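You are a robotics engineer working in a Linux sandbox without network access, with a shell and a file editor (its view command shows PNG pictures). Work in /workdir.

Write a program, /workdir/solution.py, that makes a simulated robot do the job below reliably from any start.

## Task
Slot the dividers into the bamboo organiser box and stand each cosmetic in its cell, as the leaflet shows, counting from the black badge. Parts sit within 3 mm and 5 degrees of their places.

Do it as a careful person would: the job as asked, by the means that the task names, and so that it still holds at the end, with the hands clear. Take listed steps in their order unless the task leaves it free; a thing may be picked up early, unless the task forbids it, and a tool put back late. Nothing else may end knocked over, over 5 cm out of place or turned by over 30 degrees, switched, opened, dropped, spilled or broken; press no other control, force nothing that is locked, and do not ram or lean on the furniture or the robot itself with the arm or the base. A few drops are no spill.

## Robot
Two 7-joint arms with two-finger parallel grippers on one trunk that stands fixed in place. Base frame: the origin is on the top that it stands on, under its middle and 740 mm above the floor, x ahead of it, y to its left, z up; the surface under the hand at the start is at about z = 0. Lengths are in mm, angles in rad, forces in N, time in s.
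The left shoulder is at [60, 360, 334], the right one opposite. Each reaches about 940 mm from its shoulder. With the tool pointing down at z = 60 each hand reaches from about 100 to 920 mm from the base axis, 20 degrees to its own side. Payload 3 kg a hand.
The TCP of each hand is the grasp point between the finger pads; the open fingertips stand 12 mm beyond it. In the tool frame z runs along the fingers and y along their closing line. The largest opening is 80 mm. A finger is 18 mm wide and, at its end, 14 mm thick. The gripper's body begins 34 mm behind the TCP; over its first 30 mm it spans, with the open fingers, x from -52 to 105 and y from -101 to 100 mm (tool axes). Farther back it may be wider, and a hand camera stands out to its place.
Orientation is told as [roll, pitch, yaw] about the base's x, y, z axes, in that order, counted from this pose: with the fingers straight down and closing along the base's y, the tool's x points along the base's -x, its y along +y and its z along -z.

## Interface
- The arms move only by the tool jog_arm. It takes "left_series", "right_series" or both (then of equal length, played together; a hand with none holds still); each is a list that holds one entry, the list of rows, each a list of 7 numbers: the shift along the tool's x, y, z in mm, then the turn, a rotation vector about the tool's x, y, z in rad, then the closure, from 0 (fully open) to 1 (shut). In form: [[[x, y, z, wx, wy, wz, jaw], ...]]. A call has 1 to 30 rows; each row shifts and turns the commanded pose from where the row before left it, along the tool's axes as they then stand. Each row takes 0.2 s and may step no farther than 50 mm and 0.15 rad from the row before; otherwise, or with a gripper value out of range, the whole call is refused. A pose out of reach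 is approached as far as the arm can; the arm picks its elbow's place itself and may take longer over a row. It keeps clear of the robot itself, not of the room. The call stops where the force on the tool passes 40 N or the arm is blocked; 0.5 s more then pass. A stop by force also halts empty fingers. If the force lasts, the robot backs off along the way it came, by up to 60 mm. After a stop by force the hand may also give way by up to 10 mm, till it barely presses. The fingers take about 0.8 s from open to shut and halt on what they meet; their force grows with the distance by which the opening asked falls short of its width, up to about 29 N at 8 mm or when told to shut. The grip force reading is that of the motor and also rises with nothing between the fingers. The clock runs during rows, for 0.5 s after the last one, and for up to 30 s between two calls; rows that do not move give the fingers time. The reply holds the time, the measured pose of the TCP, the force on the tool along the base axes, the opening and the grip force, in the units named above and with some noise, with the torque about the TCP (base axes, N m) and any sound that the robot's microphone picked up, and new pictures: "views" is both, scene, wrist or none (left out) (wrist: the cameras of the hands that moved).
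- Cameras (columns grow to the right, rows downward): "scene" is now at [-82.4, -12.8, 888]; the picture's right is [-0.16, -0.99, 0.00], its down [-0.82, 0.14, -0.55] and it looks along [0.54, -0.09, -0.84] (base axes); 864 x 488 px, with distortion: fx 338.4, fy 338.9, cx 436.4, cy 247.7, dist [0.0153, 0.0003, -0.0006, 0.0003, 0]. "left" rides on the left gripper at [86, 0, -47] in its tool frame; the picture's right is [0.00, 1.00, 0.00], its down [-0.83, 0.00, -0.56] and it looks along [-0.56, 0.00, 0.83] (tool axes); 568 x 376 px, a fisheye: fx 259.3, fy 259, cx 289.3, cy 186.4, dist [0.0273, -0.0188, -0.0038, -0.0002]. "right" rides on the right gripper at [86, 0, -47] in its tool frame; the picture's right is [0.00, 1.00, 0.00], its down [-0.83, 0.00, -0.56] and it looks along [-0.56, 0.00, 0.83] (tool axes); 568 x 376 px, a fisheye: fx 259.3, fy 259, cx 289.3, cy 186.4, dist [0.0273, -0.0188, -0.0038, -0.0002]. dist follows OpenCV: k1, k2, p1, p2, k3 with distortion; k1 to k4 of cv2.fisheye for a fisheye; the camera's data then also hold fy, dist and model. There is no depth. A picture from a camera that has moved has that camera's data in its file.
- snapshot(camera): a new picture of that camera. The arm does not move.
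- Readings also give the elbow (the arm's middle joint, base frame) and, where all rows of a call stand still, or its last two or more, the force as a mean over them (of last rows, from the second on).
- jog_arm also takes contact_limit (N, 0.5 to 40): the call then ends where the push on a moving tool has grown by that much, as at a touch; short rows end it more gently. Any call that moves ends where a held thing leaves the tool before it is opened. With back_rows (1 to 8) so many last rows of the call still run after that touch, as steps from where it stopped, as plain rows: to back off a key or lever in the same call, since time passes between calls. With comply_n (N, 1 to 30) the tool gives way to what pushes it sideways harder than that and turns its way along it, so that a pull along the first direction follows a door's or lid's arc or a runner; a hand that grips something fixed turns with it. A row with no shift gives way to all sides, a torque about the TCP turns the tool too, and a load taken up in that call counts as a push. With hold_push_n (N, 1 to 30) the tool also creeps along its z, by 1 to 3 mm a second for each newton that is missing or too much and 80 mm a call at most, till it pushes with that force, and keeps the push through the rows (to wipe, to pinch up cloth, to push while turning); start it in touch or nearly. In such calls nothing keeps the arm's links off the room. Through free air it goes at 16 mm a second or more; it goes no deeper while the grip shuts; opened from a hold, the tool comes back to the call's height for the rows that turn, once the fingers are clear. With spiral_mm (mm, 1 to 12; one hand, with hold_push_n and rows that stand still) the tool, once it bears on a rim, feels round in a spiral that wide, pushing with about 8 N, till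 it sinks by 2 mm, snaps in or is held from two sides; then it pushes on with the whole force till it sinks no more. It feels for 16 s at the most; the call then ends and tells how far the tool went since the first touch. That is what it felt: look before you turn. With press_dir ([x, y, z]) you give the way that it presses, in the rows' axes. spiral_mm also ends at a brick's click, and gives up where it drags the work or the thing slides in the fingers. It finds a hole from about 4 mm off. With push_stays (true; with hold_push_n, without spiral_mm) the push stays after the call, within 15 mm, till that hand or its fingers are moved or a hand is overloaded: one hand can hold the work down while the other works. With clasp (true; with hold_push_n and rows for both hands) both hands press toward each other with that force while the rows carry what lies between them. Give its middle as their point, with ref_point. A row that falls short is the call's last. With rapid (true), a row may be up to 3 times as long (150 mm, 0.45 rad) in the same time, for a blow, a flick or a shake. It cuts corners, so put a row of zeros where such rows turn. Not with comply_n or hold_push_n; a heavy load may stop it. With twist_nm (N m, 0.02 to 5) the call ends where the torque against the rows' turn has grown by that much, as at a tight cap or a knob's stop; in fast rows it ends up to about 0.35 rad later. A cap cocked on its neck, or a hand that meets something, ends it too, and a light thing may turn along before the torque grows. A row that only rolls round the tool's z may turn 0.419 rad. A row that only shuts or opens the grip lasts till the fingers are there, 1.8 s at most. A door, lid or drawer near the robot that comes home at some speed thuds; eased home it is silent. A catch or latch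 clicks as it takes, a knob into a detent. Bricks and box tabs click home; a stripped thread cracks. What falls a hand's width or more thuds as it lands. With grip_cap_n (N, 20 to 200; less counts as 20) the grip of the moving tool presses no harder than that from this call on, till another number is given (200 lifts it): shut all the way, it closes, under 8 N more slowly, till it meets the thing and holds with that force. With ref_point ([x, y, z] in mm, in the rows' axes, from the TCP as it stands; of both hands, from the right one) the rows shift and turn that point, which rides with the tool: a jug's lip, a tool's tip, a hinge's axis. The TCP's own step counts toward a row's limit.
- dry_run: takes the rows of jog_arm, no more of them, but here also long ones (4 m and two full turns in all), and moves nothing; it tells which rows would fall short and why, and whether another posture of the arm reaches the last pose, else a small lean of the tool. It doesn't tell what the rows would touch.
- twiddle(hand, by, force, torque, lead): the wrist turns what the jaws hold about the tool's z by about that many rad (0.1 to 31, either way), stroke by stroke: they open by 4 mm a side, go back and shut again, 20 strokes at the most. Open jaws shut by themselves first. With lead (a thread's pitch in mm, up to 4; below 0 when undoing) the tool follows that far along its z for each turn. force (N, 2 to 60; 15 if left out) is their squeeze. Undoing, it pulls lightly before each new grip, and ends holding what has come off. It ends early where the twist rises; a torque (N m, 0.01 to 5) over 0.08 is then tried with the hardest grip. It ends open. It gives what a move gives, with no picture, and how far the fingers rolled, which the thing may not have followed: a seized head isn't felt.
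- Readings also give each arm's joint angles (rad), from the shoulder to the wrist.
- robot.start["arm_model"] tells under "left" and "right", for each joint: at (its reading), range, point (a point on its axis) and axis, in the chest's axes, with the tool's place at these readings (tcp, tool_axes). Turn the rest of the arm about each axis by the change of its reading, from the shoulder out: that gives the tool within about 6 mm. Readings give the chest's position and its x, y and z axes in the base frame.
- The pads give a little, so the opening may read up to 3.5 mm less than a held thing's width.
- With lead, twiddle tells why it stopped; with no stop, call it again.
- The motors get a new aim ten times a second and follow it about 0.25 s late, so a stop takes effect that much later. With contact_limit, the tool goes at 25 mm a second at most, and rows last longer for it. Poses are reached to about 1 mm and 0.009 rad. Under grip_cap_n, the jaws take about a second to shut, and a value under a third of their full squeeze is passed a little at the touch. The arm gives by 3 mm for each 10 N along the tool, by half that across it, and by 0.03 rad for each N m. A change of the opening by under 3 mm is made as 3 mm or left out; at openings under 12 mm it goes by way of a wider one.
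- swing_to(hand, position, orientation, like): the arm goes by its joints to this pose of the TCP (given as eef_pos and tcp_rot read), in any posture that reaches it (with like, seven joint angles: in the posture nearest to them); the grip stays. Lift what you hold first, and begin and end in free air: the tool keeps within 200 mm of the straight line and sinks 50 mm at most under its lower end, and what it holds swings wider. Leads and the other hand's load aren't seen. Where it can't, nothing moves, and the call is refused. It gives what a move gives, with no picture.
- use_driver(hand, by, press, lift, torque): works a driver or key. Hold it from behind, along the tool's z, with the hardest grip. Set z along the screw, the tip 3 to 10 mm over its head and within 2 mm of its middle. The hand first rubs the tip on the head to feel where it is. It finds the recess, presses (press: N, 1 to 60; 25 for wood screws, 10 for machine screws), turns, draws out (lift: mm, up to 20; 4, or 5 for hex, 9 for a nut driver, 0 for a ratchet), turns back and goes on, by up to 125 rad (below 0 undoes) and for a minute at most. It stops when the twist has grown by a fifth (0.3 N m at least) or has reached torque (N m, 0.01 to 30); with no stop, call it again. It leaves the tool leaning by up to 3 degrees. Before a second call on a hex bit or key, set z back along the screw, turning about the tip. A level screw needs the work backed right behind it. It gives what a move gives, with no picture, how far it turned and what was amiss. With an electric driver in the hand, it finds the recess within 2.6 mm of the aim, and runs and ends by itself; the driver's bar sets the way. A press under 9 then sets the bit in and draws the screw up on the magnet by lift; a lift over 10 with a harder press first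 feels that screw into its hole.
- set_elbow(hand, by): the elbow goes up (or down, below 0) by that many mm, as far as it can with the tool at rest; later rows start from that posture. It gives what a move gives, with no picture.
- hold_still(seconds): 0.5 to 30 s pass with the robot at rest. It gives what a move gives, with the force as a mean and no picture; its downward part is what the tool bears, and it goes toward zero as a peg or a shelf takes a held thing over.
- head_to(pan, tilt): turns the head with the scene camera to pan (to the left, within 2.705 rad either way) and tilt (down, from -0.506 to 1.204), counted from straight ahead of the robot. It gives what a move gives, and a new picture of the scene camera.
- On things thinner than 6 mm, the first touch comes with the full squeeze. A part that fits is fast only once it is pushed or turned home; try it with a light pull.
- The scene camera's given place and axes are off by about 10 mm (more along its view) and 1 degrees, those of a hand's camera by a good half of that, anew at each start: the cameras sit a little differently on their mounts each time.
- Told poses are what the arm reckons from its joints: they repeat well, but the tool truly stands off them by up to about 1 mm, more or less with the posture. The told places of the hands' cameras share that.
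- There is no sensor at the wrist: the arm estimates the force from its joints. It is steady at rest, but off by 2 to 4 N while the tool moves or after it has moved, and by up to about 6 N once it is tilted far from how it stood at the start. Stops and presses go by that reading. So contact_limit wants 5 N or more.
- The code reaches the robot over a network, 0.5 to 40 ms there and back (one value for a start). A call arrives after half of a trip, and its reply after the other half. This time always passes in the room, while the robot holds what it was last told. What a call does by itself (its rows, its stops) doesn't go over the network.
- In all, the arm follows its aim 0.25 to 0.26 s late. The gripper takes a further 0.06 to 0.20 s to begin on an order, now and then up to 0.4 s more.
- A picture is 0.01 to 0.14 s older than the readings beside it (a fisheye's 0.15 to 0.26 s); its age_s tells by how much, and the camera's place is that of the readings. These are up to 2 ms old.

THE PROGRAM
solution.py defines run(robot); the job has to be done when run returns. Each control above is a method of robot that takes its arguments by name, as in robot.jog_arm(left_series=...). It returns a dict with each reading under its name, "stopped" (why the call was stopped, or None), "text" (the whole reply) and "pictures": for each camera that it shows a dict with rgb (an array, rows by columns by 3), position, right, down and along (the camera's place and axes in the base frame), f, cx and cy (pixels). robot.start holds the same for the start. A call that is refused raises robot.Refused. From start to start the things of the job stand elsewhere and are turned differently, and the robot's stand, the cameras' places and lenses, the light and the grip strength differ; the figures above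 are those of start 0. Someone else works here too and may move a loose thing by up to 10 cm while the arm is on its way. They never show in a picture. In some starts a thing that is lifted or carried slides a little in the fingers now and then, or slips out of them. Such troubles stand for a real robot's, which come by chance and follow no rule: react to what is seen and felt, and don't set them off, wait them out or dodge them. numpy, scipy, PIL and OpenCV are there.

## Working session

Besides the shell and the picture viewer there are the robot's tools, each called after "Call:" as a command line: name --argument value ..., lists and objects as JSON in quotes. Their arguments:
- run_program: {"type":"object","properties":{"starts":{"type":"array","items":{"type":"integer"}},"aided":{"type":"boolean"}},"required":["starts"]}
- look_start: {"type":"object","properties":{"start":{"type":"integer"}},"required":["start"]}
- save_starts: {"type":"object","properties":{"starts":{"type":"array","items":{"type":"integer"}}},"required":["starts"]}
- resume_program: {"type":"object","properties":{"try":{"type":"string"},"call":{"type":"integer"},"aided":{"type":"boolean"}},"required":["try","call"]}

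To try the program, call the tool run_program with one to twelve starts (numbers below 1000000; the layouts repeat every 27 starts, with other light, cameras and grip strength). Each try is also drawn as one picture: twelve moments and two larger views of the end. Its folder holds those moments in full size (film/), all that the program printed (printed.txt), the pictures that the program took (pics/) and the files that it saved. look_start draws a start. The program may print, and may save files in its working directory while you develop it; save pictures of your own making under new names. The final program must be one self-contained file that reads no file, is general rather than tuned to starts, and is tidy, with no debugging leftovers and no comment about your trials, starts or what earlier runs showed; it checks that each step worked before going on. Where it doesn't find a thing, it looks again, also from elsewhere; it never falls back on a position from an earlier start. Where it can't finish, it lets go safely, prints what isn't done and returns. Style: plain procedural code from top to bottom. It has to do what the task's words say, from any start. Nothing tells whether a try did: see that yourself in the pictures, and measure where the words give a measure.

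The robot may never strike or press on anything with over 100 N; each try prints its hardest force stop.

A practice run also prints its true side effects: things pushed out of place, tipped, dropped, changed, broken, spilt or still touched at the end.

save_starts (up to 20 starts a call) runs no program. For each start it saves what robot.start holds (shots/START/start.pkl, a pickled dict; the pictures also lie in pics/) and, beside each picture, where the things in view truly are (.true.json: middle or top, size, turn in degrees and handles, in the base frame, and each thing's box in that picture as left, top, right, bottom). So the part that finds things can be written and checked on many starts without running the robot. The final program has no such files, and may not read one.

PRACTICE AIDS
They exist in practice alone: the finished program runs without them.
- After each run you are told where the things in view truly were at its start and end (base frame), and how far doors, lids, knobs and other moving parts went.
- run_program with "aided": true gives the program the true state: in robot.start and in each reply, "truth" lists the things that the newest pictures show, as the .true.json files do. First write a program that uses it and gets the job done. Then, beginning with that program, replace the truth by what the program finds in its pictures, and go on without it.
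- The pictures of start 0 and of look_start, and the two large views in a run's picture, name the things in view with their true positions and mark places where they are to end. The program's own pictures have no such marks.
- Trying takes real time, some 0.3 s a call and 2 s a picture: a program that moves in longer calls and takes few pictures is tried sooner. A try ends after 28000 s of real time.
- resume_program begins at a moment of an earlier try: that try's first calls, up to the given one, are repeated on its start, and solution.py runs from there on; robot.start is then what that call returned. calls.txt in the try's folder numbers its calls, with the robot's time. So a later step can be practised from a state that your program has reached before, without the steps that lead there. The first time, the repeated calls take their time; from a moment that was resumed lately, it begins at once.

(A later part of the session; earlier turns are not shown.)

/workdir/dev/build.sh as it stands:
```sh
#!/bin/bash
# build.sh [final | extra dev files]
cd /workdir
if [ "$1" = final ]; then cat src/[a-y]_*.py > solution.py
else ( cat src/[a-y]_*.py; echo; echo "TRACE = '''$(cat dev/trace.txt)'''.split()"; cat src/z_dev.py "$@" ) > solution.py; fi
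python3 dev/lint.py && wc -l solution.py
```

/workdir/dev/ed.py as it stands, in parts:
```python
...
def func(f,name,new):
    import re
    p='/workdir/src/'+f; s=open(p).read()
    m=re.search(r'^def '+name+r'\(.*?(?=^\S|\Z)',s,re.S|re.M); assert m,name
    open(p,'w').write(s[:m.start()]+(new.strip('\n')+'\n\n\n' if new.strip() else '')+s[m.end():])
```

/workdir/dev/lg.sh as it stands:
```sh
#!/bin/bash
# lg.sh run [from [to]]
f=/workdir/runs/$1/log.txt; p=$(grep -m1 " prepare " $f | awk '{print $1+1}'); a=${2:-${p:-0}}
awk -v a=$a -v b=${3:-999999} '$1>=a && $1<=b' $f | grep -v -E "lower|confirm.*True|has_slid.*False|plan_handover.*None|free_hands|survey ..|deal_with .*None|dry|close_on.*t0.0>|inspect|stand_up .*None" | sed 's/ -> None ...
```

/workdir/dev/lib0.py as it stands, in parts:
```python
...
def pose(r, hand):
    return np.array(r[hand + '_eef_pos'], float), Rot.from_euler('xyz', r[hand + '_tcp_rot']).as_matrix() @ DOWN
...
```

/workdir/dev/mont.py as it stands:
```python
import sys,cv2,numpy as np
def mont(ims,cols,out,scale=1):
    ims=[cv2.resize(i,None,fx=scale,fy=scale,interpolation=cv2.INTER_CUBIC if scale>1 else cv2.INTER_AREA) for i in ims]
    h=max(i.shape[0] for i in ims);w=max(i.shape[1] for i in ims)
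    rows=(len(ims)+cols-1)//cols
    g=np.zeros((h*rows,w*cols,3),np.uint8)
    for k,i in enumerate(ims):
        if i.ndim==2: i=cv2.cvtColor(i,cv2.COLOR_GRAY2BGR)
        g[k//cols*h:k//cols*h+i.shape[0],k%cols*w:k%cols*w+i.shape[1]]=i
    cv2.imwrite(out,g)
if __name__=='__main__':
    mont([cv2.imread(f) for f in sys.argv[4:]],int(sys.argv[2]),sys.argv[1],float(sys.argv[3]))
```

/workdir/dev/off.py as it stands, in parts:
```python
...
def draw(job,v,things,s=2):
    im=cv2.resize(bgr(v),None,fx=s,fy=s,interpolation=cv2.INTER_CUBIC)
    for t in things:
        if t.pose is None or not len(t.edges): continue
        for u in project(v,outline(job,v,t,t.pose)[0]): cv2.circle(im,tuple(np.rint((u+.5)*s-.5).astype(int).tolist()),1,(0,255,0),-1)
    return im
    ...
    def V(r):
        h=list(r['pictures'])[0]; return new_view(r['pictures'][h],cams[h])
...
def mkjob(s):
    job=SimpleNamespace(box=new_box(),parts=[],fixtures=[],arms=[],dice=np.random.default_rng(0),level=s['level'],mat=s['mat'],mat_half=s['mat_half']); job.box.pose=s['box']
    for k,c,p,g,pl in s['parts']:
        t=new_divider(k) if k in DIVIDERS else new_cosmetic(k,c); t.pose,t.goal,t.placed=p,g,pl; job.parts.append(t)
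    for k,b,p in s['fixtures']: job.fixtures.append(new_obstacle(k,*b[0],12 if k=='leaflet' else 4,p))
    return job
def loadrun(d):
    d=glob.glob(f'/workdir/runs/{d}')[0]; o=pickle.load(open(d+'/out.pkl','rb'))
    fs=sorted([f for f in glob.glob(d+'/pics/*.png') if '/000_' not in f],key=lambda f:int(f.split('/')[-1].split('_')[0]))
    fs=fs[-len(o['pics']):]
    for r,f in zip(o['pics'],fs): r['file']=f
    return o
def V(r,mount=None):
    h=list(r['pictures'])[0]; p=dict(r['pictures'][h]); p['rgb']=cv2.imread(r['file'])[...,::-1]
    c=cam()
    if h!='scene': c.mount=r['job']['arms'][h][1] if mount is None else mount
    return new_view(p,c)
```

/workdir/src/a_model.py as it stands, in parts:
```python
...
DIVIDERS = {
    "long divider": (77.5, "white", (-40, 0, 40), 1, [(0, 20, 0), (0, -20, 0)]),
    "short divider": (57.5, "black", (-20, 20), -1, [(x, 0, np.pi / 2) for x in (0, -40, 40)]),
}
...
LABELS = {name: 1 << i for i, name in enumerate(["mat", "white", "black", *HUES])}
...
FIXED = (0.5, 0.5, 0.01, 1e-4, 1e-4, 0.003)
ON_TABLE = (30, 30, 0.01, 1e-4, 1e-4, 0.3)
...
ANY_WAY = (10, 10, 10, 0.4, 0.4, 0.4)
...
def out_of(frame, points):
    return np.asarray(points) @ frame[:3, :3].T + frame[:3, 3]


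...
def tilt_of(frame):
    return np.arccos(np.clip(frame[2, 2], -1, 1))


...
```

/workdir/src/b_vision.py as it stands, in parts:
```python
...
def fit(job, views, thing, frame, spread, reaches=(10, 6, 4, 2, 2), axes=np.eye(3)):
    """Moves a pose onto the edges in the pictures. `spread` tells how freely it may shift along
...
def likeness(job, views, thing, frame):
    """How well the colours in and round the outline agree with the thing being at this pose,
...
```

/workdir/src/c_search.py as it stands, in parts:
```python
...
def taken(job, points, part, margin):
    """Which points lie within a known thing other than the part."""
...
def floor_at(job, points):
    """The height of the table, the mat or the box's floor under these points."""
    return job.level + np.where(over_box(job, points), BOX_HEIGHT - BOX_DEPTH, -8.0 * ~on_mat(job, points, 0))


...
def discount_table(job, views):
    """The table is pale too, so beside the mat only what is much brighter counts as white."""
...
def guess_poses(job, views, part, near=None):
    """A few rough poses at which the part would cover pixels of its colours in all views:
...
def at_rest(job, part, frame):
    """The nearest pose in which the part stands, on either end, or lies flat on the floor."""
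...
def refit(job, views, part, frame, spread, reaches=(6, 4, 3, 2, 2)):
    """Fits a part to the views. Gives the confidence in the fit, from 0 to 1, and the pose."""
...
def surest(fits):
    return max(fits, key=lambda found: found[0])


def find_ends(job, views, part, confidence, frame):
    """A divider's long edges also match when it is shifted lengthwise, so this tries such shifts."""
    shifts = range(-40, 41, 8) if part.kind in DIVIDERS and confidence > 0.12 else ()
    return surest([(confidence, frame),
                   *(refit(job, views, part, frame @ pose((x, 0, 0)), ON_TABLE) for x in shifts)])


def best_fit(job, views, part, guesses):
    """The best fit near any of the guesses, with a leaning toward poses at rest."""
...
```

```bash
cd /workdir && cat runs/029_start23/log.txt | cut -c1-200; cat runs/029_start23/printed.txt; cat dev/show.py; cat dev/t14.py | head -40; python3 - <<'E'
import pickle
o=pickle.load(open('runs/029_start23/out.pkl','rb'))
for r in o['pics']: print(r['n'], r['stack'][-4:], [ (t['name'],t['centre'],t['yaw'],t['tilt']) for t in (r['truth'] or []) if t['name']=='long divider'])
E
```

```text
   1 free_hands (0) -> None 0.0s
  62    locate white long divider <[ 527.3 -110.8   38.3] y91.3 t77.1> err[0.3 0.2 3.3] true y92.0 t90 -> None m [0.52 0.52 0.56 0.54]
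  62 survey () -> None 12.9s
  62 END clock 314.2 cpu 13 pics 12
['white long divider', 'white long divider', 'black short divider', 'black short divider', 'black short divider', 'red varnish', 'teal varnish', 'purple varnish', 'yellow varnish', 'pink lipstick', 'red lipstick', 'orange lipstick', 'green balm', 'blue balm', 'yellow balm']
# show.py run:call ...   crops of pictures with the believed outlines
exec(open('/workdir/dev/off.py').read())
ims=[]; full='-f' in sys.argv
for a in [a for a in sys.argv[1:] if a[0]!='-']:
    d,n=a.split(':'); o=loadrun(d); r=min(o['pics'],key=lambda r:abs(r['n']-int(n)))
    job=mkjob(r['job']); v=V(r)
    im=draw(job,v,[job.box,*job.parts],1 if full else 2)
    ims.append(im if full else im[200:560,400:760])
k=2 if full else 3
ims+=[0*ims[0]]*(-len(ims)%k)
cv2.imwrite('/workdir/dev/m.png',np.vstack([np.hstack(ims[i:i+k]) for i in range(0,len(ims),k)]))
# replay measure_grip offline
exec(open('/workdir/dev/off.py').read())
def cases(pats):
  for d in sorted(sum([glob.glob('/workdir/runs/'+p) for p in pats],[])):
    o=loadrun(d.split('/')[-1])
    for prev,r in zip(o['pics'],o['pics'][1:]):
        if r['stack'][-2]!='measure_grip': continue
        job=mkjob(r['job']); h=list(r['pictures'])[0]; tool,_,grip=r['job']['arms'][h]
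        if grip is None: continue
        p=[p for p in job.parts if p.pose is not None and np.allclose(p.pose,tool@grip,atol=.5)][0]
        hand=new_thing('hand',None,hand_blocks(30),hand_skin(36),[]); hand.pose=tool
        arm=SimpleNamespace(hand=hand,grip=grip,load=p,name=h,aim=tool); job.arms=[arm]
        own=V(r); own.camera.hand=hand
        side=[V(prev)] if 'side_view' in prev['stack'] else []
        q=min([q for q in r['truth'] if q['centre'][2]>60],key=lambda q:np.linalg.norm(q['centre']-p.pose[:3,3]))
        yield d[-11:]+':'+str(r['n']),job,arm,side,own,q
if __name__=='__main__' and len(sys.argv)>1:
  for name,job,arm,side,own,q in cases(sys.argv[1:]):
    tool=arm.hand.pose; before=(q['centre']-arm.load.pose[:3,3])@tool[:3,:3]
    move=lambda *a,**k:None; check_loads=move; side_view=lambda *a:side; snap=lambda *a:own
    t=time.time(); measure_grip(job,arm); after=(q['centre']-arm.load.pose[:3,3])@tool[:3,:3]
    print(name,arm.load.kind[:5],len(side),before.round(1),after.round(1),q['tilt'],round(np.degrees(tilt_of(arm.load.pose)),1),'' if side else (arm.name,round(yaw_of(tool),2)))
6 ['survey', 'overview', 'look', 'snap'] [('long divider', [620.0, -330.0, 26.0], 90.0, 0), ('long divider', [527.0, -111.0, 35.0], 92.0, 90)]
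11 ['survey', 'overview', 'look', 'snap'] [('long divider', [620.0, -330.0, 26.0], 90.0, 0), ('long divider', [527.0, -111.0, 35.0], 92.0, 90)]
15 ['survey', 'overview', 'look', 'snap'] [('long divider', [620.0, -330.0, 26.0], 90.0, 0), ('long divider', [527.0, -111.0, 35.0], 92.0, 90)]
22 ['survey', 'overview', 'look', 'snap'] [('long divider', [620.0, -330.0, 26.0], 90.0, 0), ('long divider', [527.0, -111.0, 35.0], 92.0, 90)]
27 ['survey', 'overview', 'look', 'snap'] [('long divider', [620.0, -330.0, 26.0], 90.0, 0), ('long divider', [527.0, -111.0, 35.0], 92.0, 90)]
31 ['survey', 'overview', 'look', 'snap'] [('long divider', [620.0, -330.0, 26.0], 90.0, 0), ('long divider', [527.0, -111.0, 35.0], 92.0, 90)]
35 ['survey', 'overview', 'look', 'snap'] [('long divider', [620.0, -330.0, 26.0], 90.0, 0), ('long divider', [527.0, -111.0, 35.0], 92.0, 90)]
39 ['survey', 'overview', 'look', 'snap'] [('long divider', [620.0, -330.0, 26.0], 90.0, 0), ('long divider', [527.0, -111.0, 35.0], 92.0, 90)]
45 ['locate', 'close_views', 'look', 'snap'] [('long divider', [620.0, -330.0, 26.0], 90.0, 0), ('long divider', [527.0, -111.0, 35.0], 92.0, 90)]
52 ['locate', 'close_views', 'look', 'snap'] [('long divider', [620.0, -330.0, 26.0], 90.0, 0), ('long divider', [527.0, -111.0, 35.0], 92.0, 90)]
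57 ['locate', 'close_views', 'look', 'snap'] [('long divider', [620.0, -330.0, 26.0], 90.0, 0), ('long divider', [527.0, -111.0, 35.0], 92.0, 90)]
62 ['locate', 'close_views', 'look', 'snap'] [('long divider', [620.0, -330.0, 26.0], 90.0, 0), ('long divider', [527.0, -111.0, 35.0], 92.0, 90)]
```

```bash
cd /workdir && cat > /tmp/s.py <<'E'
exec(open('/workdir/dev/off.py').read())
o=loadrun('029_start23'); job=mkjob(o['job'])
ims=[]
for r in o['pics'][-4:]:
    v=V(r); ims.append(draw(job,v,[job.box,*job.parts],2)[60:560,240:900])
cv2.imwrite('/workdir/dev/m.png',np.vstack([np.hstack(ims[:2]),np.hstack(ims[2:])]))
print(o['pics'][-1]['truth'][1:3])
E
python3 /tmp/s.py
```

```text
[{'name': 'long divider', 'centre': [620.0, -330.0, 26.0], 'size': [155.0, 4.0, 36.0], 'yaw': 90.0, 'tilt': 0, 'foot_top_z': [8.0, 44.0]}, {'name': 'long divider', 'centre': [527.0, -111.0, 35.0], 'size': [155.0, 4.0, 36.0], 'yaw': 92.0, 'tilt': 90, 'foot_top_z': [14.0, 56.0]}]
```

View /workdir/dev/m.png

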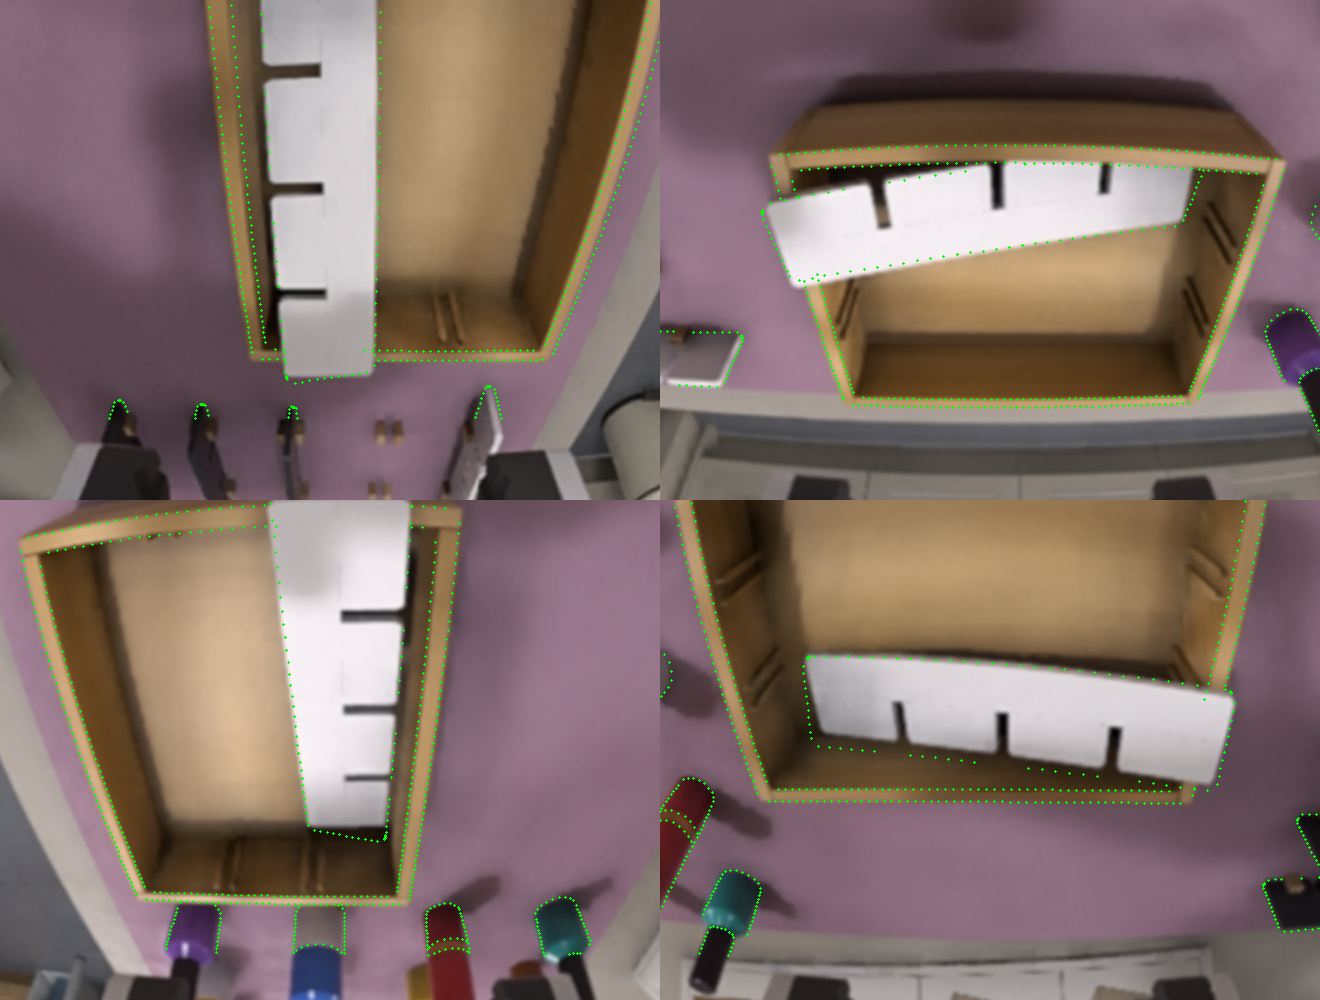

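```bash
cd /workdir && cat > /tmp/s.py <<'E'
exec(open('/workdir/dev/off.py').read())
o=loadrun('029_start23'); job=mkjob(o['job']); job.first_views=[]
views=[V(r) for r in o['pics'][-4:]]
p=[p for p in job.parts if p.kind=='long divider' and p.pose[1,3]>-200][0]
F=p.pose.copy(); p.pose=None
def parts(frame):
    core = out_of(frame, p.skin[:, :3] - 2 * p.skin[:, 3:6])
    buried = np.mean(taken(job, core, p, 0.5) | (core[:, 2] < floor_at(job, core) - 1))
    return frame[:3,3].round(1), round(np.degrees(tilt_of(frame)),1), 'match',round(fit(job,views,p,frame,FIXED,[2])[1],2), 'like',likeness(job,views,p,frame),'bur',buried
print(parts(F))
for a in (-0.3,-0.2,0.2,0.3):
    c,f=refit(job,views,p,F@pose(turn=(a,0,0)),ANY_WAY); print(a,c,parts(f))
discount_table(job,views)
print('discounted')
for a in (-0.3,-0.2,0.2,0.3):
    c,f=refit(job,views,p,F@pose(turn=(a,0,0)),ANY_WAY); print(a,c,parts(f))
for s in range(4):
    job.dice=np.random.default_rng(s)
    g=guess_poses(job,views,p,np.array([527,-111,28.]))
    print([ (x[:3,3].round(0).tolist(),round(np.degrees(tilt_of(x)))) for x in g])
    c,f=best_fit(job,views,p,g); print(s,c,parts(f))
ims=[np.uint8(255*((v.labels&LABELS['white'])>0)) for v in views]
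cv2.imwrite('/workdir/dev/m.png',np.vstack([np.hstack(ims[:2]),np.hstack(ims[2:])]))
E
python3 /tmp/s.py
```

```text
(array([ 527.3, -110.8,   38.3]), np.float64(77.1), 'match', np.float64(0.59), 'like', np.float64(0.9243291258198857), 'bur', np.float64(0.010452961672473868))
-0.3 0.7925155279503105 (array([ 527.2, -110.6,   35.1]), np.float64(90.4), 'match', np.float64(0.84), 'like', np.float64(0.937888198757764), 'bur', np.float64(0.0))
-0.2 0.7901708074534162 (array([ 527.3, -110.6,   35.1]), np.float64(90.3), 'match', np.float64(0.84), 'like', np.float64(0.937888198757764), 'bur', np.float64(0.0))
0.2 0.7995496894409938 (array([ 527.2, -110.6,   35.1]), np.float64(90.6), 'match', np.float64(0.84), 'like', np.float64(0.937888198757764), 'bur', np.float64(0.0))
0.3 0.8018944099378882 (array([ 527.2, -110.6,   35.1]), np.float64(90.6), 'match', np.float64(0.84), 'like', np.float64(0.937888198757764), 'bur', np.float64(0.0))
discounted
-0.3 0.7925155279503105 (array([ 527.2, -110.6,   35.1]), np.float64(90.4), 'match', np.float64(0.84), 'like', np.float64(0.937888198757764), 'bur', np.float64(0.0))
-0.2 0.7901708074534162 (array([ 527.3, -110.6,   35.1]), np.float64(90.3), 'match', np.float64(0.84), 'like', np.float64(0.937888198757764), 'bur', np.float64(0.0))
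0.2 0.7995496894409938 (array([ 527.2, -110.6,   35.1]), np.float64(90.6), 'match', np.float64(0.84), 'like', np.float64(0.937888198757764), 'bur', np.float64(0.0))
0.3 0.8018944099378882 (array([ 527.2, -110.6,   35.1]), np.float64(90.6), 'match', np.float64(0.84), 'like', np.float64(0.937888198757764), 'bur', np.float64(0.0))
[([526.0, -109.0, 43.0], 9), ([527.0, -119.0, 38.0], 8), ([530.0, -124.0, 43.0], 14), ([523.0, -114.0, 28.0], 122), ([533.0, -107.0, 31.0], 0), ([528.0, -108.0, 31.0], 0)]
0 0.6825608983553261 (array([ 526.7, -110.9,   35.5]), np.float64(95.0), 'match', np.float64(0.75), 'like', np.float64(0.9093938253012048), 'bur', np.float64(0.0))
[([530.0, -108.0, 34.0], 115), ([534.0, -110.0, 42.0], 141), ([527.0, -111.0, 29.0], 146), ([528.0, -115.0, 37.0], 41), ([521.0, -117.0, 44.0], 156), ([538.0, -113.0, 38.0], 9)]
1 0.7643788819875775 (array([ 527.3, -110.6,   35.1]), np.float64(90.6), 'match', np.float64(0.82), 'like', np.float64(0.937888198757764), 'bur', np.float64(0.0))
[([527.0, -108.0, 40.0], 9), ([533.0, -113.0, 31.0], 0), ([533.0, -108.0, 31.0], 0), ([527.0, -114.0, 41.0], 18), ([527.0, -119.0, 42.0], 16), ([524.0, -119.0, 47.0], 22)]
2 0.10988683436187878 (array([ 527.1, -112.8,   31.5]), np.float64(0.0), 'match', np.float64(0.31), 'like', np.float64(0.46310604202436434), 'bur', np.float64(0.06968641114982578))
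[([529.0, -109.0, 38.0], 28), ([530.0, -94.0, 30.0], 50), ([521.0, -112.0, 31.0], 0), ([531.0, -113.0, 36.0], 18), ([524.0, -132.0, 31.0], 0), ([522.0, -127.0, 31.0], 0)]
3 0.5987603519668737 (array([ 527.2, -110.3,   35.3]), np.float64(83.7), 'match', np.float64(0.64), 'like', np.float64(0.9247264123040521), 'bur', np.float64(0.0))
```

```bash
cd /workdir && cat dev/ed.py dev/stress.py dev/inject.py; cat > /tmp/e.py <<'E'
exec(open('/workdir/dev/ed.py').read())
func('c_search.py','best_fit','''def best_fit(job, views, part, guesses):
    """The best fit near any of the guesses, with a leaning toward poses at rest."""
    def freely(start):
        confidence, frame = refit(job, views, part, start, ANY_WAY, (10, 7, 5, 4, 3, 2, 2))
        return 0.88 * confidence, frame

    rolls = np.arange(4 if part.kind in DIVIDERS else 1) * np.pi / 4
    fits = [(0.0, None)]
    for guess in guesses:
        fits.append(surest(freely(guess @ pose(turn=(roll, 0, 0))) for roll in rolls))
        fits.append(freely(fits[-1][1]))
        fits += [refit(job, views, part, at_rest(job, part, start), ON_TABLE) for start in (guess, fits[-1][1])]
    return find_ends(job, views, part, *surest(fits))
''')
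E
python3 /tmp/e.py; sed -i 's/^for s in range(4)/for s in range(8)/; s/^    print(\[ (x.*$/    t=time.time()/; s/print(s,c,parts(f))/print(s,round(time.time()-t,1),c,parts(f))/' /tmp/s.py; python3 /tmp/s.py | tail -8
```

```text
def sub(f,*pairs):
    p='/workdir/src/'+f; s=open(p).read()
    for a,b in zip(pairs[::2],pairs[1::2]):
        assert s.count(a)==1,(s.count(a),a); s=s.replace(a,b)
    open(p,'w').write(s)
def func(f,name,new):
    import re
    p='/workdir/src/'+f; s=open(p).read()
    m=re.search(r'^def '+name+r'\(.*?(?=^\S|\Z)',s,re.S|re.M); assert m,name
    open(p,'w').write(s[:m.start()]+(new.strip('\n')+'\n\n\n' if new.strip() else '')+s[m.end():])
_put_in=put_in
STRESS=SimpleNamespace(rng=None,done=set(),p=0.3)
def put_in(job,arm):
    if STRESS.rng is None: STRESS.rng=np.random.default_rng(int(abs(job.robot.start['left_eef_pos'][0]*10+job.box.pose[0,3]*1000)))
    rng=STRESS.rng; part=arm.load
    if id(part) not in STRESS.done:
        STRESS.done.add(id(part))
        if rng.random()<STRESS.p:
            goal=part.goal; turns=np.arange(48)*np.pi/24
            if part.kind in DIVIDERS:
                slots=[pose((x,y,-18),UP*yaw) for x,y,yaw in DIVIDERS[part.kind][4]]; filled=[o.goal for o in job.parts if o.placed]
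                goal=next(s for s in slots if not any(np.allclose(s,g) for g in filled)); turns=(0,np.pi)
            seat=job.box.pose@goal; seat=seat@best_turn(job,arm,seat,turns)
            tool=carrying(arm,seat); pts=obstacles(job,part)
            h=next((h for h in range(20,160,5) if is_free(job,arm,pts,raised(tool,h),12)),160)
            fr=route(job,arm,raised(tool,h)); u=max(rng.uniform(-0.3,1),0)
            path=path_through(arm,fr[:2],3,0.03); f=path[int(u*(len(path)-1))] if u else arm.aim
            f=f@pose(turn=(rng.normal(0,.07),rng.normal(0,.07),0))
            log('INJECT',name_of(part),round(u,2),brief(f@arm.grip))
            move(job,arm,*(fr[:1] if u else []),f); move(job,arm,gap=arm.opening+8,) ; job.robot.hold_still(seconds=1); move(job,arm,raised(arm.aim,25)); move(job,arm,gap=0)
    return _put_in(job,arm)
_put_in=put_in
def put_in(job,arm):
    todo=DROPS.get(name_of(arm.load))
    if todo:
        how,*a=todo.pop(0); log('INJECT',name_of(arm.load),how,a)
        if how=='at':   # absolute x,y,z of the tcp, yaw change, pitch, roll: let it fall there
            f=pose((a[0],a[1],a[2]),(0,0,a[3]))@pose(turn=turn_of(arm.aim))@pose(turn=(a[5],a[4],0))
            travel(job,arm,f); move(job,arm,gap=60); move(job,arm,raised(arm.aim,40)); move(job,arm,gap=0)
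        if how=='belief':  # swivel, slide: make the believed grip wrong
            arm.grip=np.linalg.inv(pose((0,0,a[1]),(0,a[0],0)))@arm.grip
        if how=='carry':  # put it down elsewhere, and forget that
            part=arm.load; old=part.pose.copy(); old[2,3]=job.level+part.height/2
            seat=pose((a[0],a[1],0),(0,0,0))@old@pose(turn=(0,0,a[2])); hover_over(job,arm,seat); lower(job,arm,seat); let_go(job,arm); park(job,arm)
            part.pose=old; return
    return _put_in(job,arm)
0 6.3 0.7690683229813664 (array([ 527.3, -110.6,   35.1]), np.float64(90.5), 'match', np.float64(0.82), 'like', np.float64(0.937888198757764), 'bur', np.float64(0.0))
1 6.3 0.7690683229813664 (array([ 527.3, -110.6,   35.1]), np.float64(90.4), 'match', np.float64(0.82), 'like', np.float64(0.937888198757764), 'bur', np.float64(0.0))
2 6.2 0.7690683229813664 (array([ 527.3, -110.6,   35.1]), np.float64(90.5), 'match', np.float64(0.82), 'like', np.float64(0.937888198757764), 'bur', np.float64(0.0))
3 6.2 0.7643788819875775 (array([ 527.3, -110.6,   35.1]), np.float64(90.5), 'match', np.float64(0.82), 'like', np.float64(0.937888198757764), 'bur', np.float64(0.0))
4 6.1 0.7714130434782609 (array([ 527.3, -110.6,   35.1]), np.float64(90.6), 'match', np.float64(0.82), 'like', np.float64(0.937888198757764), 'bur', np.float64(0.0))
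5 5.9 0.766723602484472 (array([ 527.3, -110.6,   35.1]), np.float64(90.5), 'match', np.float64(0.82), 'like', np.float64(0.937888198757764), 'bur', np.float64(0.0))
6 6.0 0.7690683229813664 (array([ 527.3, -110.6,   35.1]), np.float64(90.6), 'match', np.float64(0.82), 'like', np.float64(0.937888198757764), 'bur', np.float64(0.0))
7 5.9 0.7737577639751553 (array([ 527.3, -110.6,   35.1]), np.float64(90.5), 'match', np.float64(0.82), 'like', np.float64(0.937888198757764), 'bur', np.float64(0.0))
```

```bash
cd /workdir && tail -3 solution.py; python3 dev/mk.py 028_start23 121 "{}" "recover(job); fill_in(job,P('long divider'))"; grep -n "^ *12[0-9]" runs/028_start23/calls.txt | cut -c1-120; grep INJECT runs/028_start23/log.txt
```

```text
    P=lambda *k: [p for p in job.parts if p.kind in k or name_of(p) in k]
    recover(job)
    print([name_of(p) for p in job.parts if not p.placed])
unused: ['sys']
1777 solution.py
resume at 131 ['overview', 'look', 'snap'] next ['look', 'snap']
120:120 195.1 s jog_arm
121:121 195.2 s dry_run
122:122 197.5 s jog_arm
123:123 198.5 s jog_arm
124:124 200.0 s hold_still
125:125 200.9 s jog_arm
126:126 201.8 s jog_arm
127:127 203.0 s jog_arm
128:128 203.0 s dry_run
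129:129 207.0 s jog_arm
1200:1200 2039.2 s dry_run
1201:1201 2045.3 s jog_arm
1202:1202 2046.5 s hold_still
1203:1203 2046.6 s snapshot
1204:1204 2052.8 s jog_arm
1205:1205 2052.8 s dry_run
1206:1206 2059.4 s jog_arm
1207:1207 2060.1 s jog_arm
1208:1208 2061.4 s hold_still
1209:1209 2061.4 s snapshot
1210:1210 2061.5 s dry_run
1211:1211 2067.5 s jog_arm
1212:1212 2068.7 s hold_still
1213:1213 2068.7 s snapshot
1214:1214 2073.4 s jog_arm
1215:1215 2075.1 s set_elbow
1216:1216 2075.2 s dry_run
1217:1217 2080.5 s jog_arm
1218:1218 2081.5 s set_elbow
1219:1219 2082.7 s hold_still
1220:1220 2082.8 s snapshot
1221:1221 2082.8 s dry_run
1222:1222 2085.0 s jog_arm
1223:1223 2086.4 s set_elbow
1224:1224 2087.6 s hold_still
1225:1225 2087.7 s snapshot
1226:1226 2087.8 s dry_run
1227:1227 2089.9 s jog_arm
1228:1228 2091.1 s hold_still
1229:1229 2091.2 s snapshot
1230:1230 2091.3 s dry_run
1231:1231 2097.2 s jog_arm
1232:1232 2098.4 s hold_still
1233:1233 2098.5 s snapshot
1234:1234 2098.6 s dry_run
1235:1235 2100.8 s jog_arm
1236:1236 2102.0 s hold_still
1237:1237 2102.0 s snapshot
1238:1238 2103.5 s dry_run
1239:1239 2107.8 s jog_arm
1240:1240 2109.1 s hold_still
1241:1241 2109.1 s snapshot
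1242:1242 2113.3 s jog_arm
1243:1243 2114.5 s jog_arm
1244:1244 2116.2 s jog_arm
1245:1245 2116.3 s dry_run
1246:1246 2118.2 s jog_arm
1247:1247 2119.4 s hold_still
1248:1248 2119.5 s snapshot
1249:1249 2121.4 s jog_arm
1250:1250 2121.4 s dry_run
1251:1251 2123.8 s jog_arm
1252:1252 2125.0 s hold_still
1253:1253 2125.1 s snapshot
1254:1254 2126.1 s jog_arm
1255:1255 2127.8 s jog_arm
1256:1256 2130.6 s jog_arm
1257:1257 2131.5 s jog_arm
1258:1258 2133.8 s jog_arm
1259:1259 2135.0 s jog_arm
1260:1260 2135.0 s dry_run
1261:1261 2139.2 s jog_arm
1262:1262 2140.4 s hold_still
1263:1263 2140.4 s snapshot
1264:1264 2147.1 s jog_arm
1265:1265 2147.1 s dry_run
1266:1266 2153.5 s jog_arm
1267:1267 2154.7 s hold_still
1268:1268 2154.7 s snapshot
1269:1269 2154.9 s dry_run
1270:1270 2160.8 s jog_arm
1271:1271 2162.1 s hold_still
1272:1272 2162.1 s snapshot
1273:1273 2166.7 s jog_arm
1274:1274 2168.2 s set_elbow
1275:1275 2168.3 s dry_run
1276:1276 2173.6 s jog_arm
1277:1277 2174.5 s set_elbow
1278:1278 2175.7 s hold_still
1279:1279 2175.7 s snapshot
1280:1280 2175.8 s dry_run
1281:1281 2178.0 s jog_arm
1282:1282 2179.1 s set_elbow
1283:1283 2180.3 s hold_still
1284:1284 2180.3 s snapshot
1285:1285 2180.5 s dry_run
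1286:1286 2182.6 s jog_arm
1287:1287 2183.8 s hold_still
1288:1288 2183.9 s snapshot
1289:1289 2184.0 s dry_run
1290:1290 2189.9 s jog_arm
1291:1291 2191.2 s hold_still
1292:1292 2191.2 s snapshot
1293:1293 2191.3 s dry_run
1294:1294 2193.4 s jog_arm
1295:1295 2194.7 s hold_still
1296:1296 2194.7 s snapshot
1297:1297 2196.1 s dry_run
1298:1298 2200.9 s jog_arm
1299:1299 2202.1 s hold_still
 121 INJECT white long divider 0.99 <[ 541.  -101.9   81.5] y89.9 t1.4>
1499 INJECT black short divider 0.65 <[ 544.9 -181.3   93.9] y-147.4 t13.7>
1757 INJECT black short divider 0.1 <[ 460.3 -306.6  105.6] y81.5 t5.9>
3910 INJECT teal varnish 0.56 <[459.7 -46.9 100.5] y98.6 t4.2>
```

Call:
resume_program --try "028_start23" --call 126 --aided true

```text
start 23: the program ran to its end; ended at 2308 s after 1266 calls; force stops 0; side effects: none; picture: runs/030_start23/film.png
truly, at the start (base frame, mm): bamboo organiser box middle [560.0, -100.0, 29.0], turned 90.0 degrees; long divider middle [620.0, -330.0, 26.0], turned 90.0 degrees; long divider middle [565.0, -330.0, 26.0], turned 90.0 degrees; short divider middle [505.0, -330.0, 26.0], turned 90.0 degrees; short divider middle [450.0, -330.0, 26.0], turned 90.0 degrees; short divider middle [395.0, -330.0, 26.0], turned 90.0 degrees; nail varnish middle [540.0, 120.0, 45.0], turned 90.0 degrees; nail varnish middle [390.0, 50.0, 45.0], turned 90.0 degrees; nail varnish middle [615.0, 50.0, 45.0], turned 90.0 degrees; nail varnish middle [465.0, 120.0, 45.0], turned 90.0 degrees; lipstick tube middle [615.0, 190.0, 46.0], turned 90.0 degrees; lipstick tube middle [465.0, 50.0, 46.0], turned 90.0 degrees; lipstick tube middle [390.0, 120.0, 46.0], turned 90.0 degrees; balm stick middle [465.0, 190.0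, 39.0], turned 90.0 degrees; balm stick middle [540.0, 50.0, 39.0], turned 90.0 degrees; balm stick middle [615.0, 120.0, 39.0], turned 90.0 degrees
truly, at the end (base frame, mm): bamboo organiser box middle [560.0, -100.0, 29.0], turned 90.0 degrees; long divider middle [409.0, -90.0, 26.0], turned 90.0 degrees; long divider middle [527.0, -111.0, 35.0], turned 92.0 degrees; short divider middle [505.0, -330.0, 26.0], turned 90.0 degrees; short divider middle [450.0, -330.0, 26.0], turned 90.0 degrees; short divider middle [395.0, -330.0, 26.0], turned 90.0 degrees; nail varnish middle [540.0, 120.0, 45.0], turned 90.0 degrees; nail varnish middle [390.0, 50.0, 45.0], turned 90.0 degrees; nail varnish middle [615.0, 50.0, 45.0], turned 90.0 degrees; nail varnish middle [465.0, 120.0, 45.0], turned 90.0 degrees; lipstick tube middle [615.0, 190.0, 46.0], turned 90.0 degrees; lipstick tube middle [465.0, 50.0, 46.0], turned 90.0 degrees; lipstick tube middle [390.0, 120.0, 46.0], turned 90.0 degrees; balm stick middle [465.0, 190.0, 39.0], turned 90.0 degrees; balm stick middle [540.0, 50.0, 39.0], turned 90.0 degrees; balm stick middle [615.0, 120.0, 39.0], turned 90.0 degrees
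Setback: the white long divider cannot be gripped.
Setback: the white long divider cannot be gripped.
Setback: the white long divider cannot be gripped.
Setback: the white long divider cannot be gripped.
Setback: the fingers have no room at the place of the white long divider.
Setback: the white long divider cannot be gripped.
Setback: the fingers have no room at the place of the white long divider.
Setback: the white long divider cannot be gripped.
Setback: the fingers have no room at the place of the white long divider.
Setback: the white long divider cannot be gripped.
Setback: the fingers have no room at the place of the white long divider.
Setback: the white long divider cannot be gripped.
Setback: the fingers have no room at the place of the white long divider.
Setback: the white long divider cannot be gripped.
Setback: the fingers have no room at the place of the white long divider.
Setback: the white long divider cannot be gripped.
Setback: the fingers have no room at the place of the white long divider.
Setback: the fingers have no room at the place of the white long divider.
Setback: the fingers have no room at the place of the white long divider.
Setback: the fingers have no room at the place of the white long divider.
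['white long divider', 'white long divider', 'black short divider', 'black short divider', 'black short divider', 'red varnish', 'teal varnish', 'purple varnish', 'yellow varnish', 'pink lipstick', 'red lipstick', 'orange lipstick', 'green balm', 'blue balm', 'yellow balm']
```

```bash
cd /workdir; du -sh runs/030_start23; rm -rf runs/030_start23/pics; grep -n "INJECT" runs/028_start24/log.txt; N=45 W=210 dev/lg.sh 028_start24 250 620
```

```text
71M	runs/030_start23
40: 200 INJECT black short divider 0.24 <[ 475.6 -286.3   81.1] y69.2 t2.4>
139:1078 INJECT red lipstick 0 <[463.3  52.3 100.1] y134.4 t1.6>
150:1179 INJECT pink lipstick 0.96 <[ 560.5 -145.4  125.1] y6.7 t2.1>
 260 locate short <[ 481.6 -288.2 16. ] y78.0 t68.5> err[-0.4 0.8 -1. ] true y78.0 t68 m [0.43 0.42 0.47 0.47]
 304 ERR deal_with the fingers missed the short
 360 locate short <[ 480.4 -283.9 16.2] y-123.2 t67.5> err[ 0.4 0.1 -0.8] true y57.0 t68 m [0.5 0.49 0.5 0.55]
 393 ERR deal_with the fingers missed the short
 523 locate short <[ 526.9 -308.1 9. ] y76.5 t90.0> err[-0.1 0.9 -1. ] true y76.0 t90 m [0.5 0.47 0.49 0.5 ]
 548 plan_handover (short,frame=<[-46.5 10.6 0. ] y180.0 t90.0> width=36.00 cost=0 gap=48.00 room=4.86) -> (right,<[ 464. -100. 117.] y180.0 t45.0>,frame=<[40. 0. 15.] y180.0 t180.0> width=4.00 cost=4.00 gap=26
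 551 ERR stand_up the short is not where it was
 616 plan_handover (short,frame=<[-46.5 10.6 0. ] y180.0 t90.0> width=36.00 cost=0 gap=48.00 room=4.85) -> (right,<[ 464. -100. 117.] y180.0 t45.0>,frame=<[40. 0. 15.] y180.0 t180.0> width=4.00 cost=4.00 gap=26
 620 ERR stand_up the short is not where it was
```

```bash
cd /workdir && awk '$1>=425 && $1<=475' runs/028_start24/moves.txt | cut -c1-260 | sed 's/, /,/g'
```

```text
427 728.9 overview/look/travel right 27 [567.2,-314.2,245.9] [0.002,-0.098,-3.021] [-0.3,0.4,1.8] 59.8 [0.0,0.0,0.1,2.2,-0.0,1.0,-3.2] 
431 732.4 overview/look/travel right 8 [567.3,-162.0,246.4] [0.002,-0.098,-3.021] [-1.2,1.1,1.4] 59.8 [0.2,0.1,0.2,2.1,-0.0,1.0,-2.9] 
435 741.5 close_views/look/travel right 30 [498.4,-262.4,245.9] [-0.119,-0.035,-0.665] [-1.3,-0.6,-1.0] 59.8 [0.1,-0.1,0.1,2.5,-0.1,0.9,1.0] 
436 745.7 close_views/look/travel right 13 [479.3,-289.7,129.2] [0.003,-0.147,-1.75] [0.7,-0.7,0.7] 59.8 [-1.6,-0.2,1.9,2.6,0.1,0.5,1.9] 
437 746.5 look/travel/move right 0 [479.3,-289.6,129.2] [0.003,-0.147,-1.75] [0.7,-0.7,0.7] 59.8 [-1.6,-0.2,1.9,2.6,0.1,0.5,1.9] ['right hand out of reach,approached as far as the arm can: row 1']
441 751.7 close_views/look/travel right 16 [486.5,-284.4,130.0] [0.003,-0.15,-0.178] [-1.0,-0.4,1.7] 59.8 [-1.9,-0.1,2.1,2.7,0.1,0.2,0.3] 
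442 752.5 look/travel/move right 0 [486.5,-284.4,130.0] [0.003,-0.15,-0.18] [-1.1,-0.5,1.7] 59.8 [-1.9,-0.1,2.1,2.7,0.1,0.2,0.3] ['right hand out of reach,approached as far as the arm can: row 1']
446 757.7 close_views/look/travel right 16 [481.9,-277.1,129.5] [-0.002,-0.154,1.389] [0.7,2.5,-0.3] 59.8 [-2.2,-0.1,2.4,2.6,0.5,0.4,-1.6] 
447 758.5 look/travel/move right 0 [481.9,-277.1,129.4] [-0.002,-0.154,1.388] [0.7,2.4,-0.3] 59.8 [-2.2,-0.1,2.4,2.6,0.5,0.4,-1.6] ['right hand out of reach,approached as far as the arm can: row 1']
451 763.7 close_views/look/travel right 16 [474.7,-282.6,129.6] [0.005,-0.15,2.963] [1.8,0.1,1.3] 59.8 [-2.2,-0.1,2.4,2.6,0.2,0.7,-2.9] 
452 764.5 look/travel/move right 0 [474.7,-282.6,129.7] [0.005,-0.15,2.962] [1.7,0.0,1.4] 59.8 [-2.2,-0.1,2.4,2.6,0.2,0.7,-2.9] ['right hand out of reach,approached as far as the arm can: row 1']
455 773.8 choose_grip/park/travel right 30 [380.6,-621.1,369.8] [0.003,0.003,0.002] [-0.3,-0.6,-1.0] 59.8 [-2.6,0.9,2.2,2.4,-0.7,1.4,-0.1] 
456 774.9 park/travel/move right 0 [380.9,-620.5,369.6] [0.003,0.003,0.004] [-0.6,-0.6,-2.1] 59.8 [-2.8,0.7,2.3,2.4,-0.5,1.3,-0.2] ['right hand out of reach,approached as far as the arm can: row 1']
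457 775.8 choose_grip/park/travel right 2 [380.7,-620.8,369.7] [0.003,0.003,0.004] [-0.4,-0.5,-2.1] 59.8 [-2.8,0.7,2.3,2.4,-0.5,1.3,-0.2] 
458 776.7 park/travel/move right 0 [380.7,-620.8,369.7] [0.003,0.005,0.004] [-0.4,-0.5,-2.1] 59.8 [-2.8,0.7,2.3,2.4,-0.5,1.3,-0.2] ['right hand out of reach,approached as far as the arm can: row 1']
459 782.2 attempt/deal_with/choose_grip right 0 [380.2,-620.0,369.7] [-0.002,-0.004,-0.003] [-0.5,0.7,0.0] 59.8 [-0.7,-0.4,-0.0,2.4,-0.0,1.2,-0.7] 
461 787.6 pick_up/close_on/travel right 22 [524.2,-259.3,107.4] [0.293,-0.007,1.096] [-0.2,0.1,1.5] 43.7 [-0.2,0.3,0.3,2.3,0.1,0.8,-1.0] 
464 793.2 deal_with/pick_up/close_on right 18 [503.5,-248.9,30.3] [0.293,-0.005,1.096] [0.4,1.5,0.2] 43.7 [-0.1,0.5,0.3,2.4,0.1,0.6,-1.0] 
465 794.3 deal_with/pick_up/close_on right 1 [508.8,-251.6,37.4] [0.288,-0.012,1.1] [7.1,-4.5,14.5] 5.8 [-0.1,0.5,0.3,2.3,0.1,0.6,-1.0] 
466 796.5 recover/attempt/free_hands right 8 [524.0,-259.4,106.9] [0.293,-0.002,1.096] [-0.7,0.4,0.3] 2.8 [-0.2,0.3,0.3,2.3,0.1,0.8,-1.0] 
467 797.6 recover/attempt/free_hands right 3 [523.7,-259.2,167.3] [0.293,-0.002,1.096] [0.3,1.0,-0.6] 2.8 [-0.2,0.2,0.3,2.3,0.2,0.9,-1.0] 
469 802.8 overview/look/travel right 23 [566.9,-9.5,246.1] [0.0,-0.096,-3.011] [0.2,-1.3,0.3] 60.5 [0.0,0.4,0.6,1.8,-0.2,1.1,-2.5] ['heard: thud']
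470 804.0 look/travel/move right 0 [567.0,-9.6,246.2] [0.0,-0.096,-3.013] [-0.1,-0.3,0.6] 60.5 [0.3,0.4,0.4,1.8,-0.1,1.1,-2.6] ['right hand out of reach,approached as far as the arm can: row 1']
473 811.9 look/park/travel right 30 [378.7,-619.8,370.9] [-0.002,-0.005,0.0] [-0.7,-0.5,-1.2] 60.5 [-0.6,-0.5,-0.1,2.4,-0.0,1.2,-0.6] 
474 812.7 look/park/travel right 1 [378.8,-619.5,370.9] [-0.004,-0.003,0.002] [-0.8,-0.5,-1.1] 60.5 [-0.6,-0.5,-0.1,2.4,-0.0,1.2,-0.6] 
```

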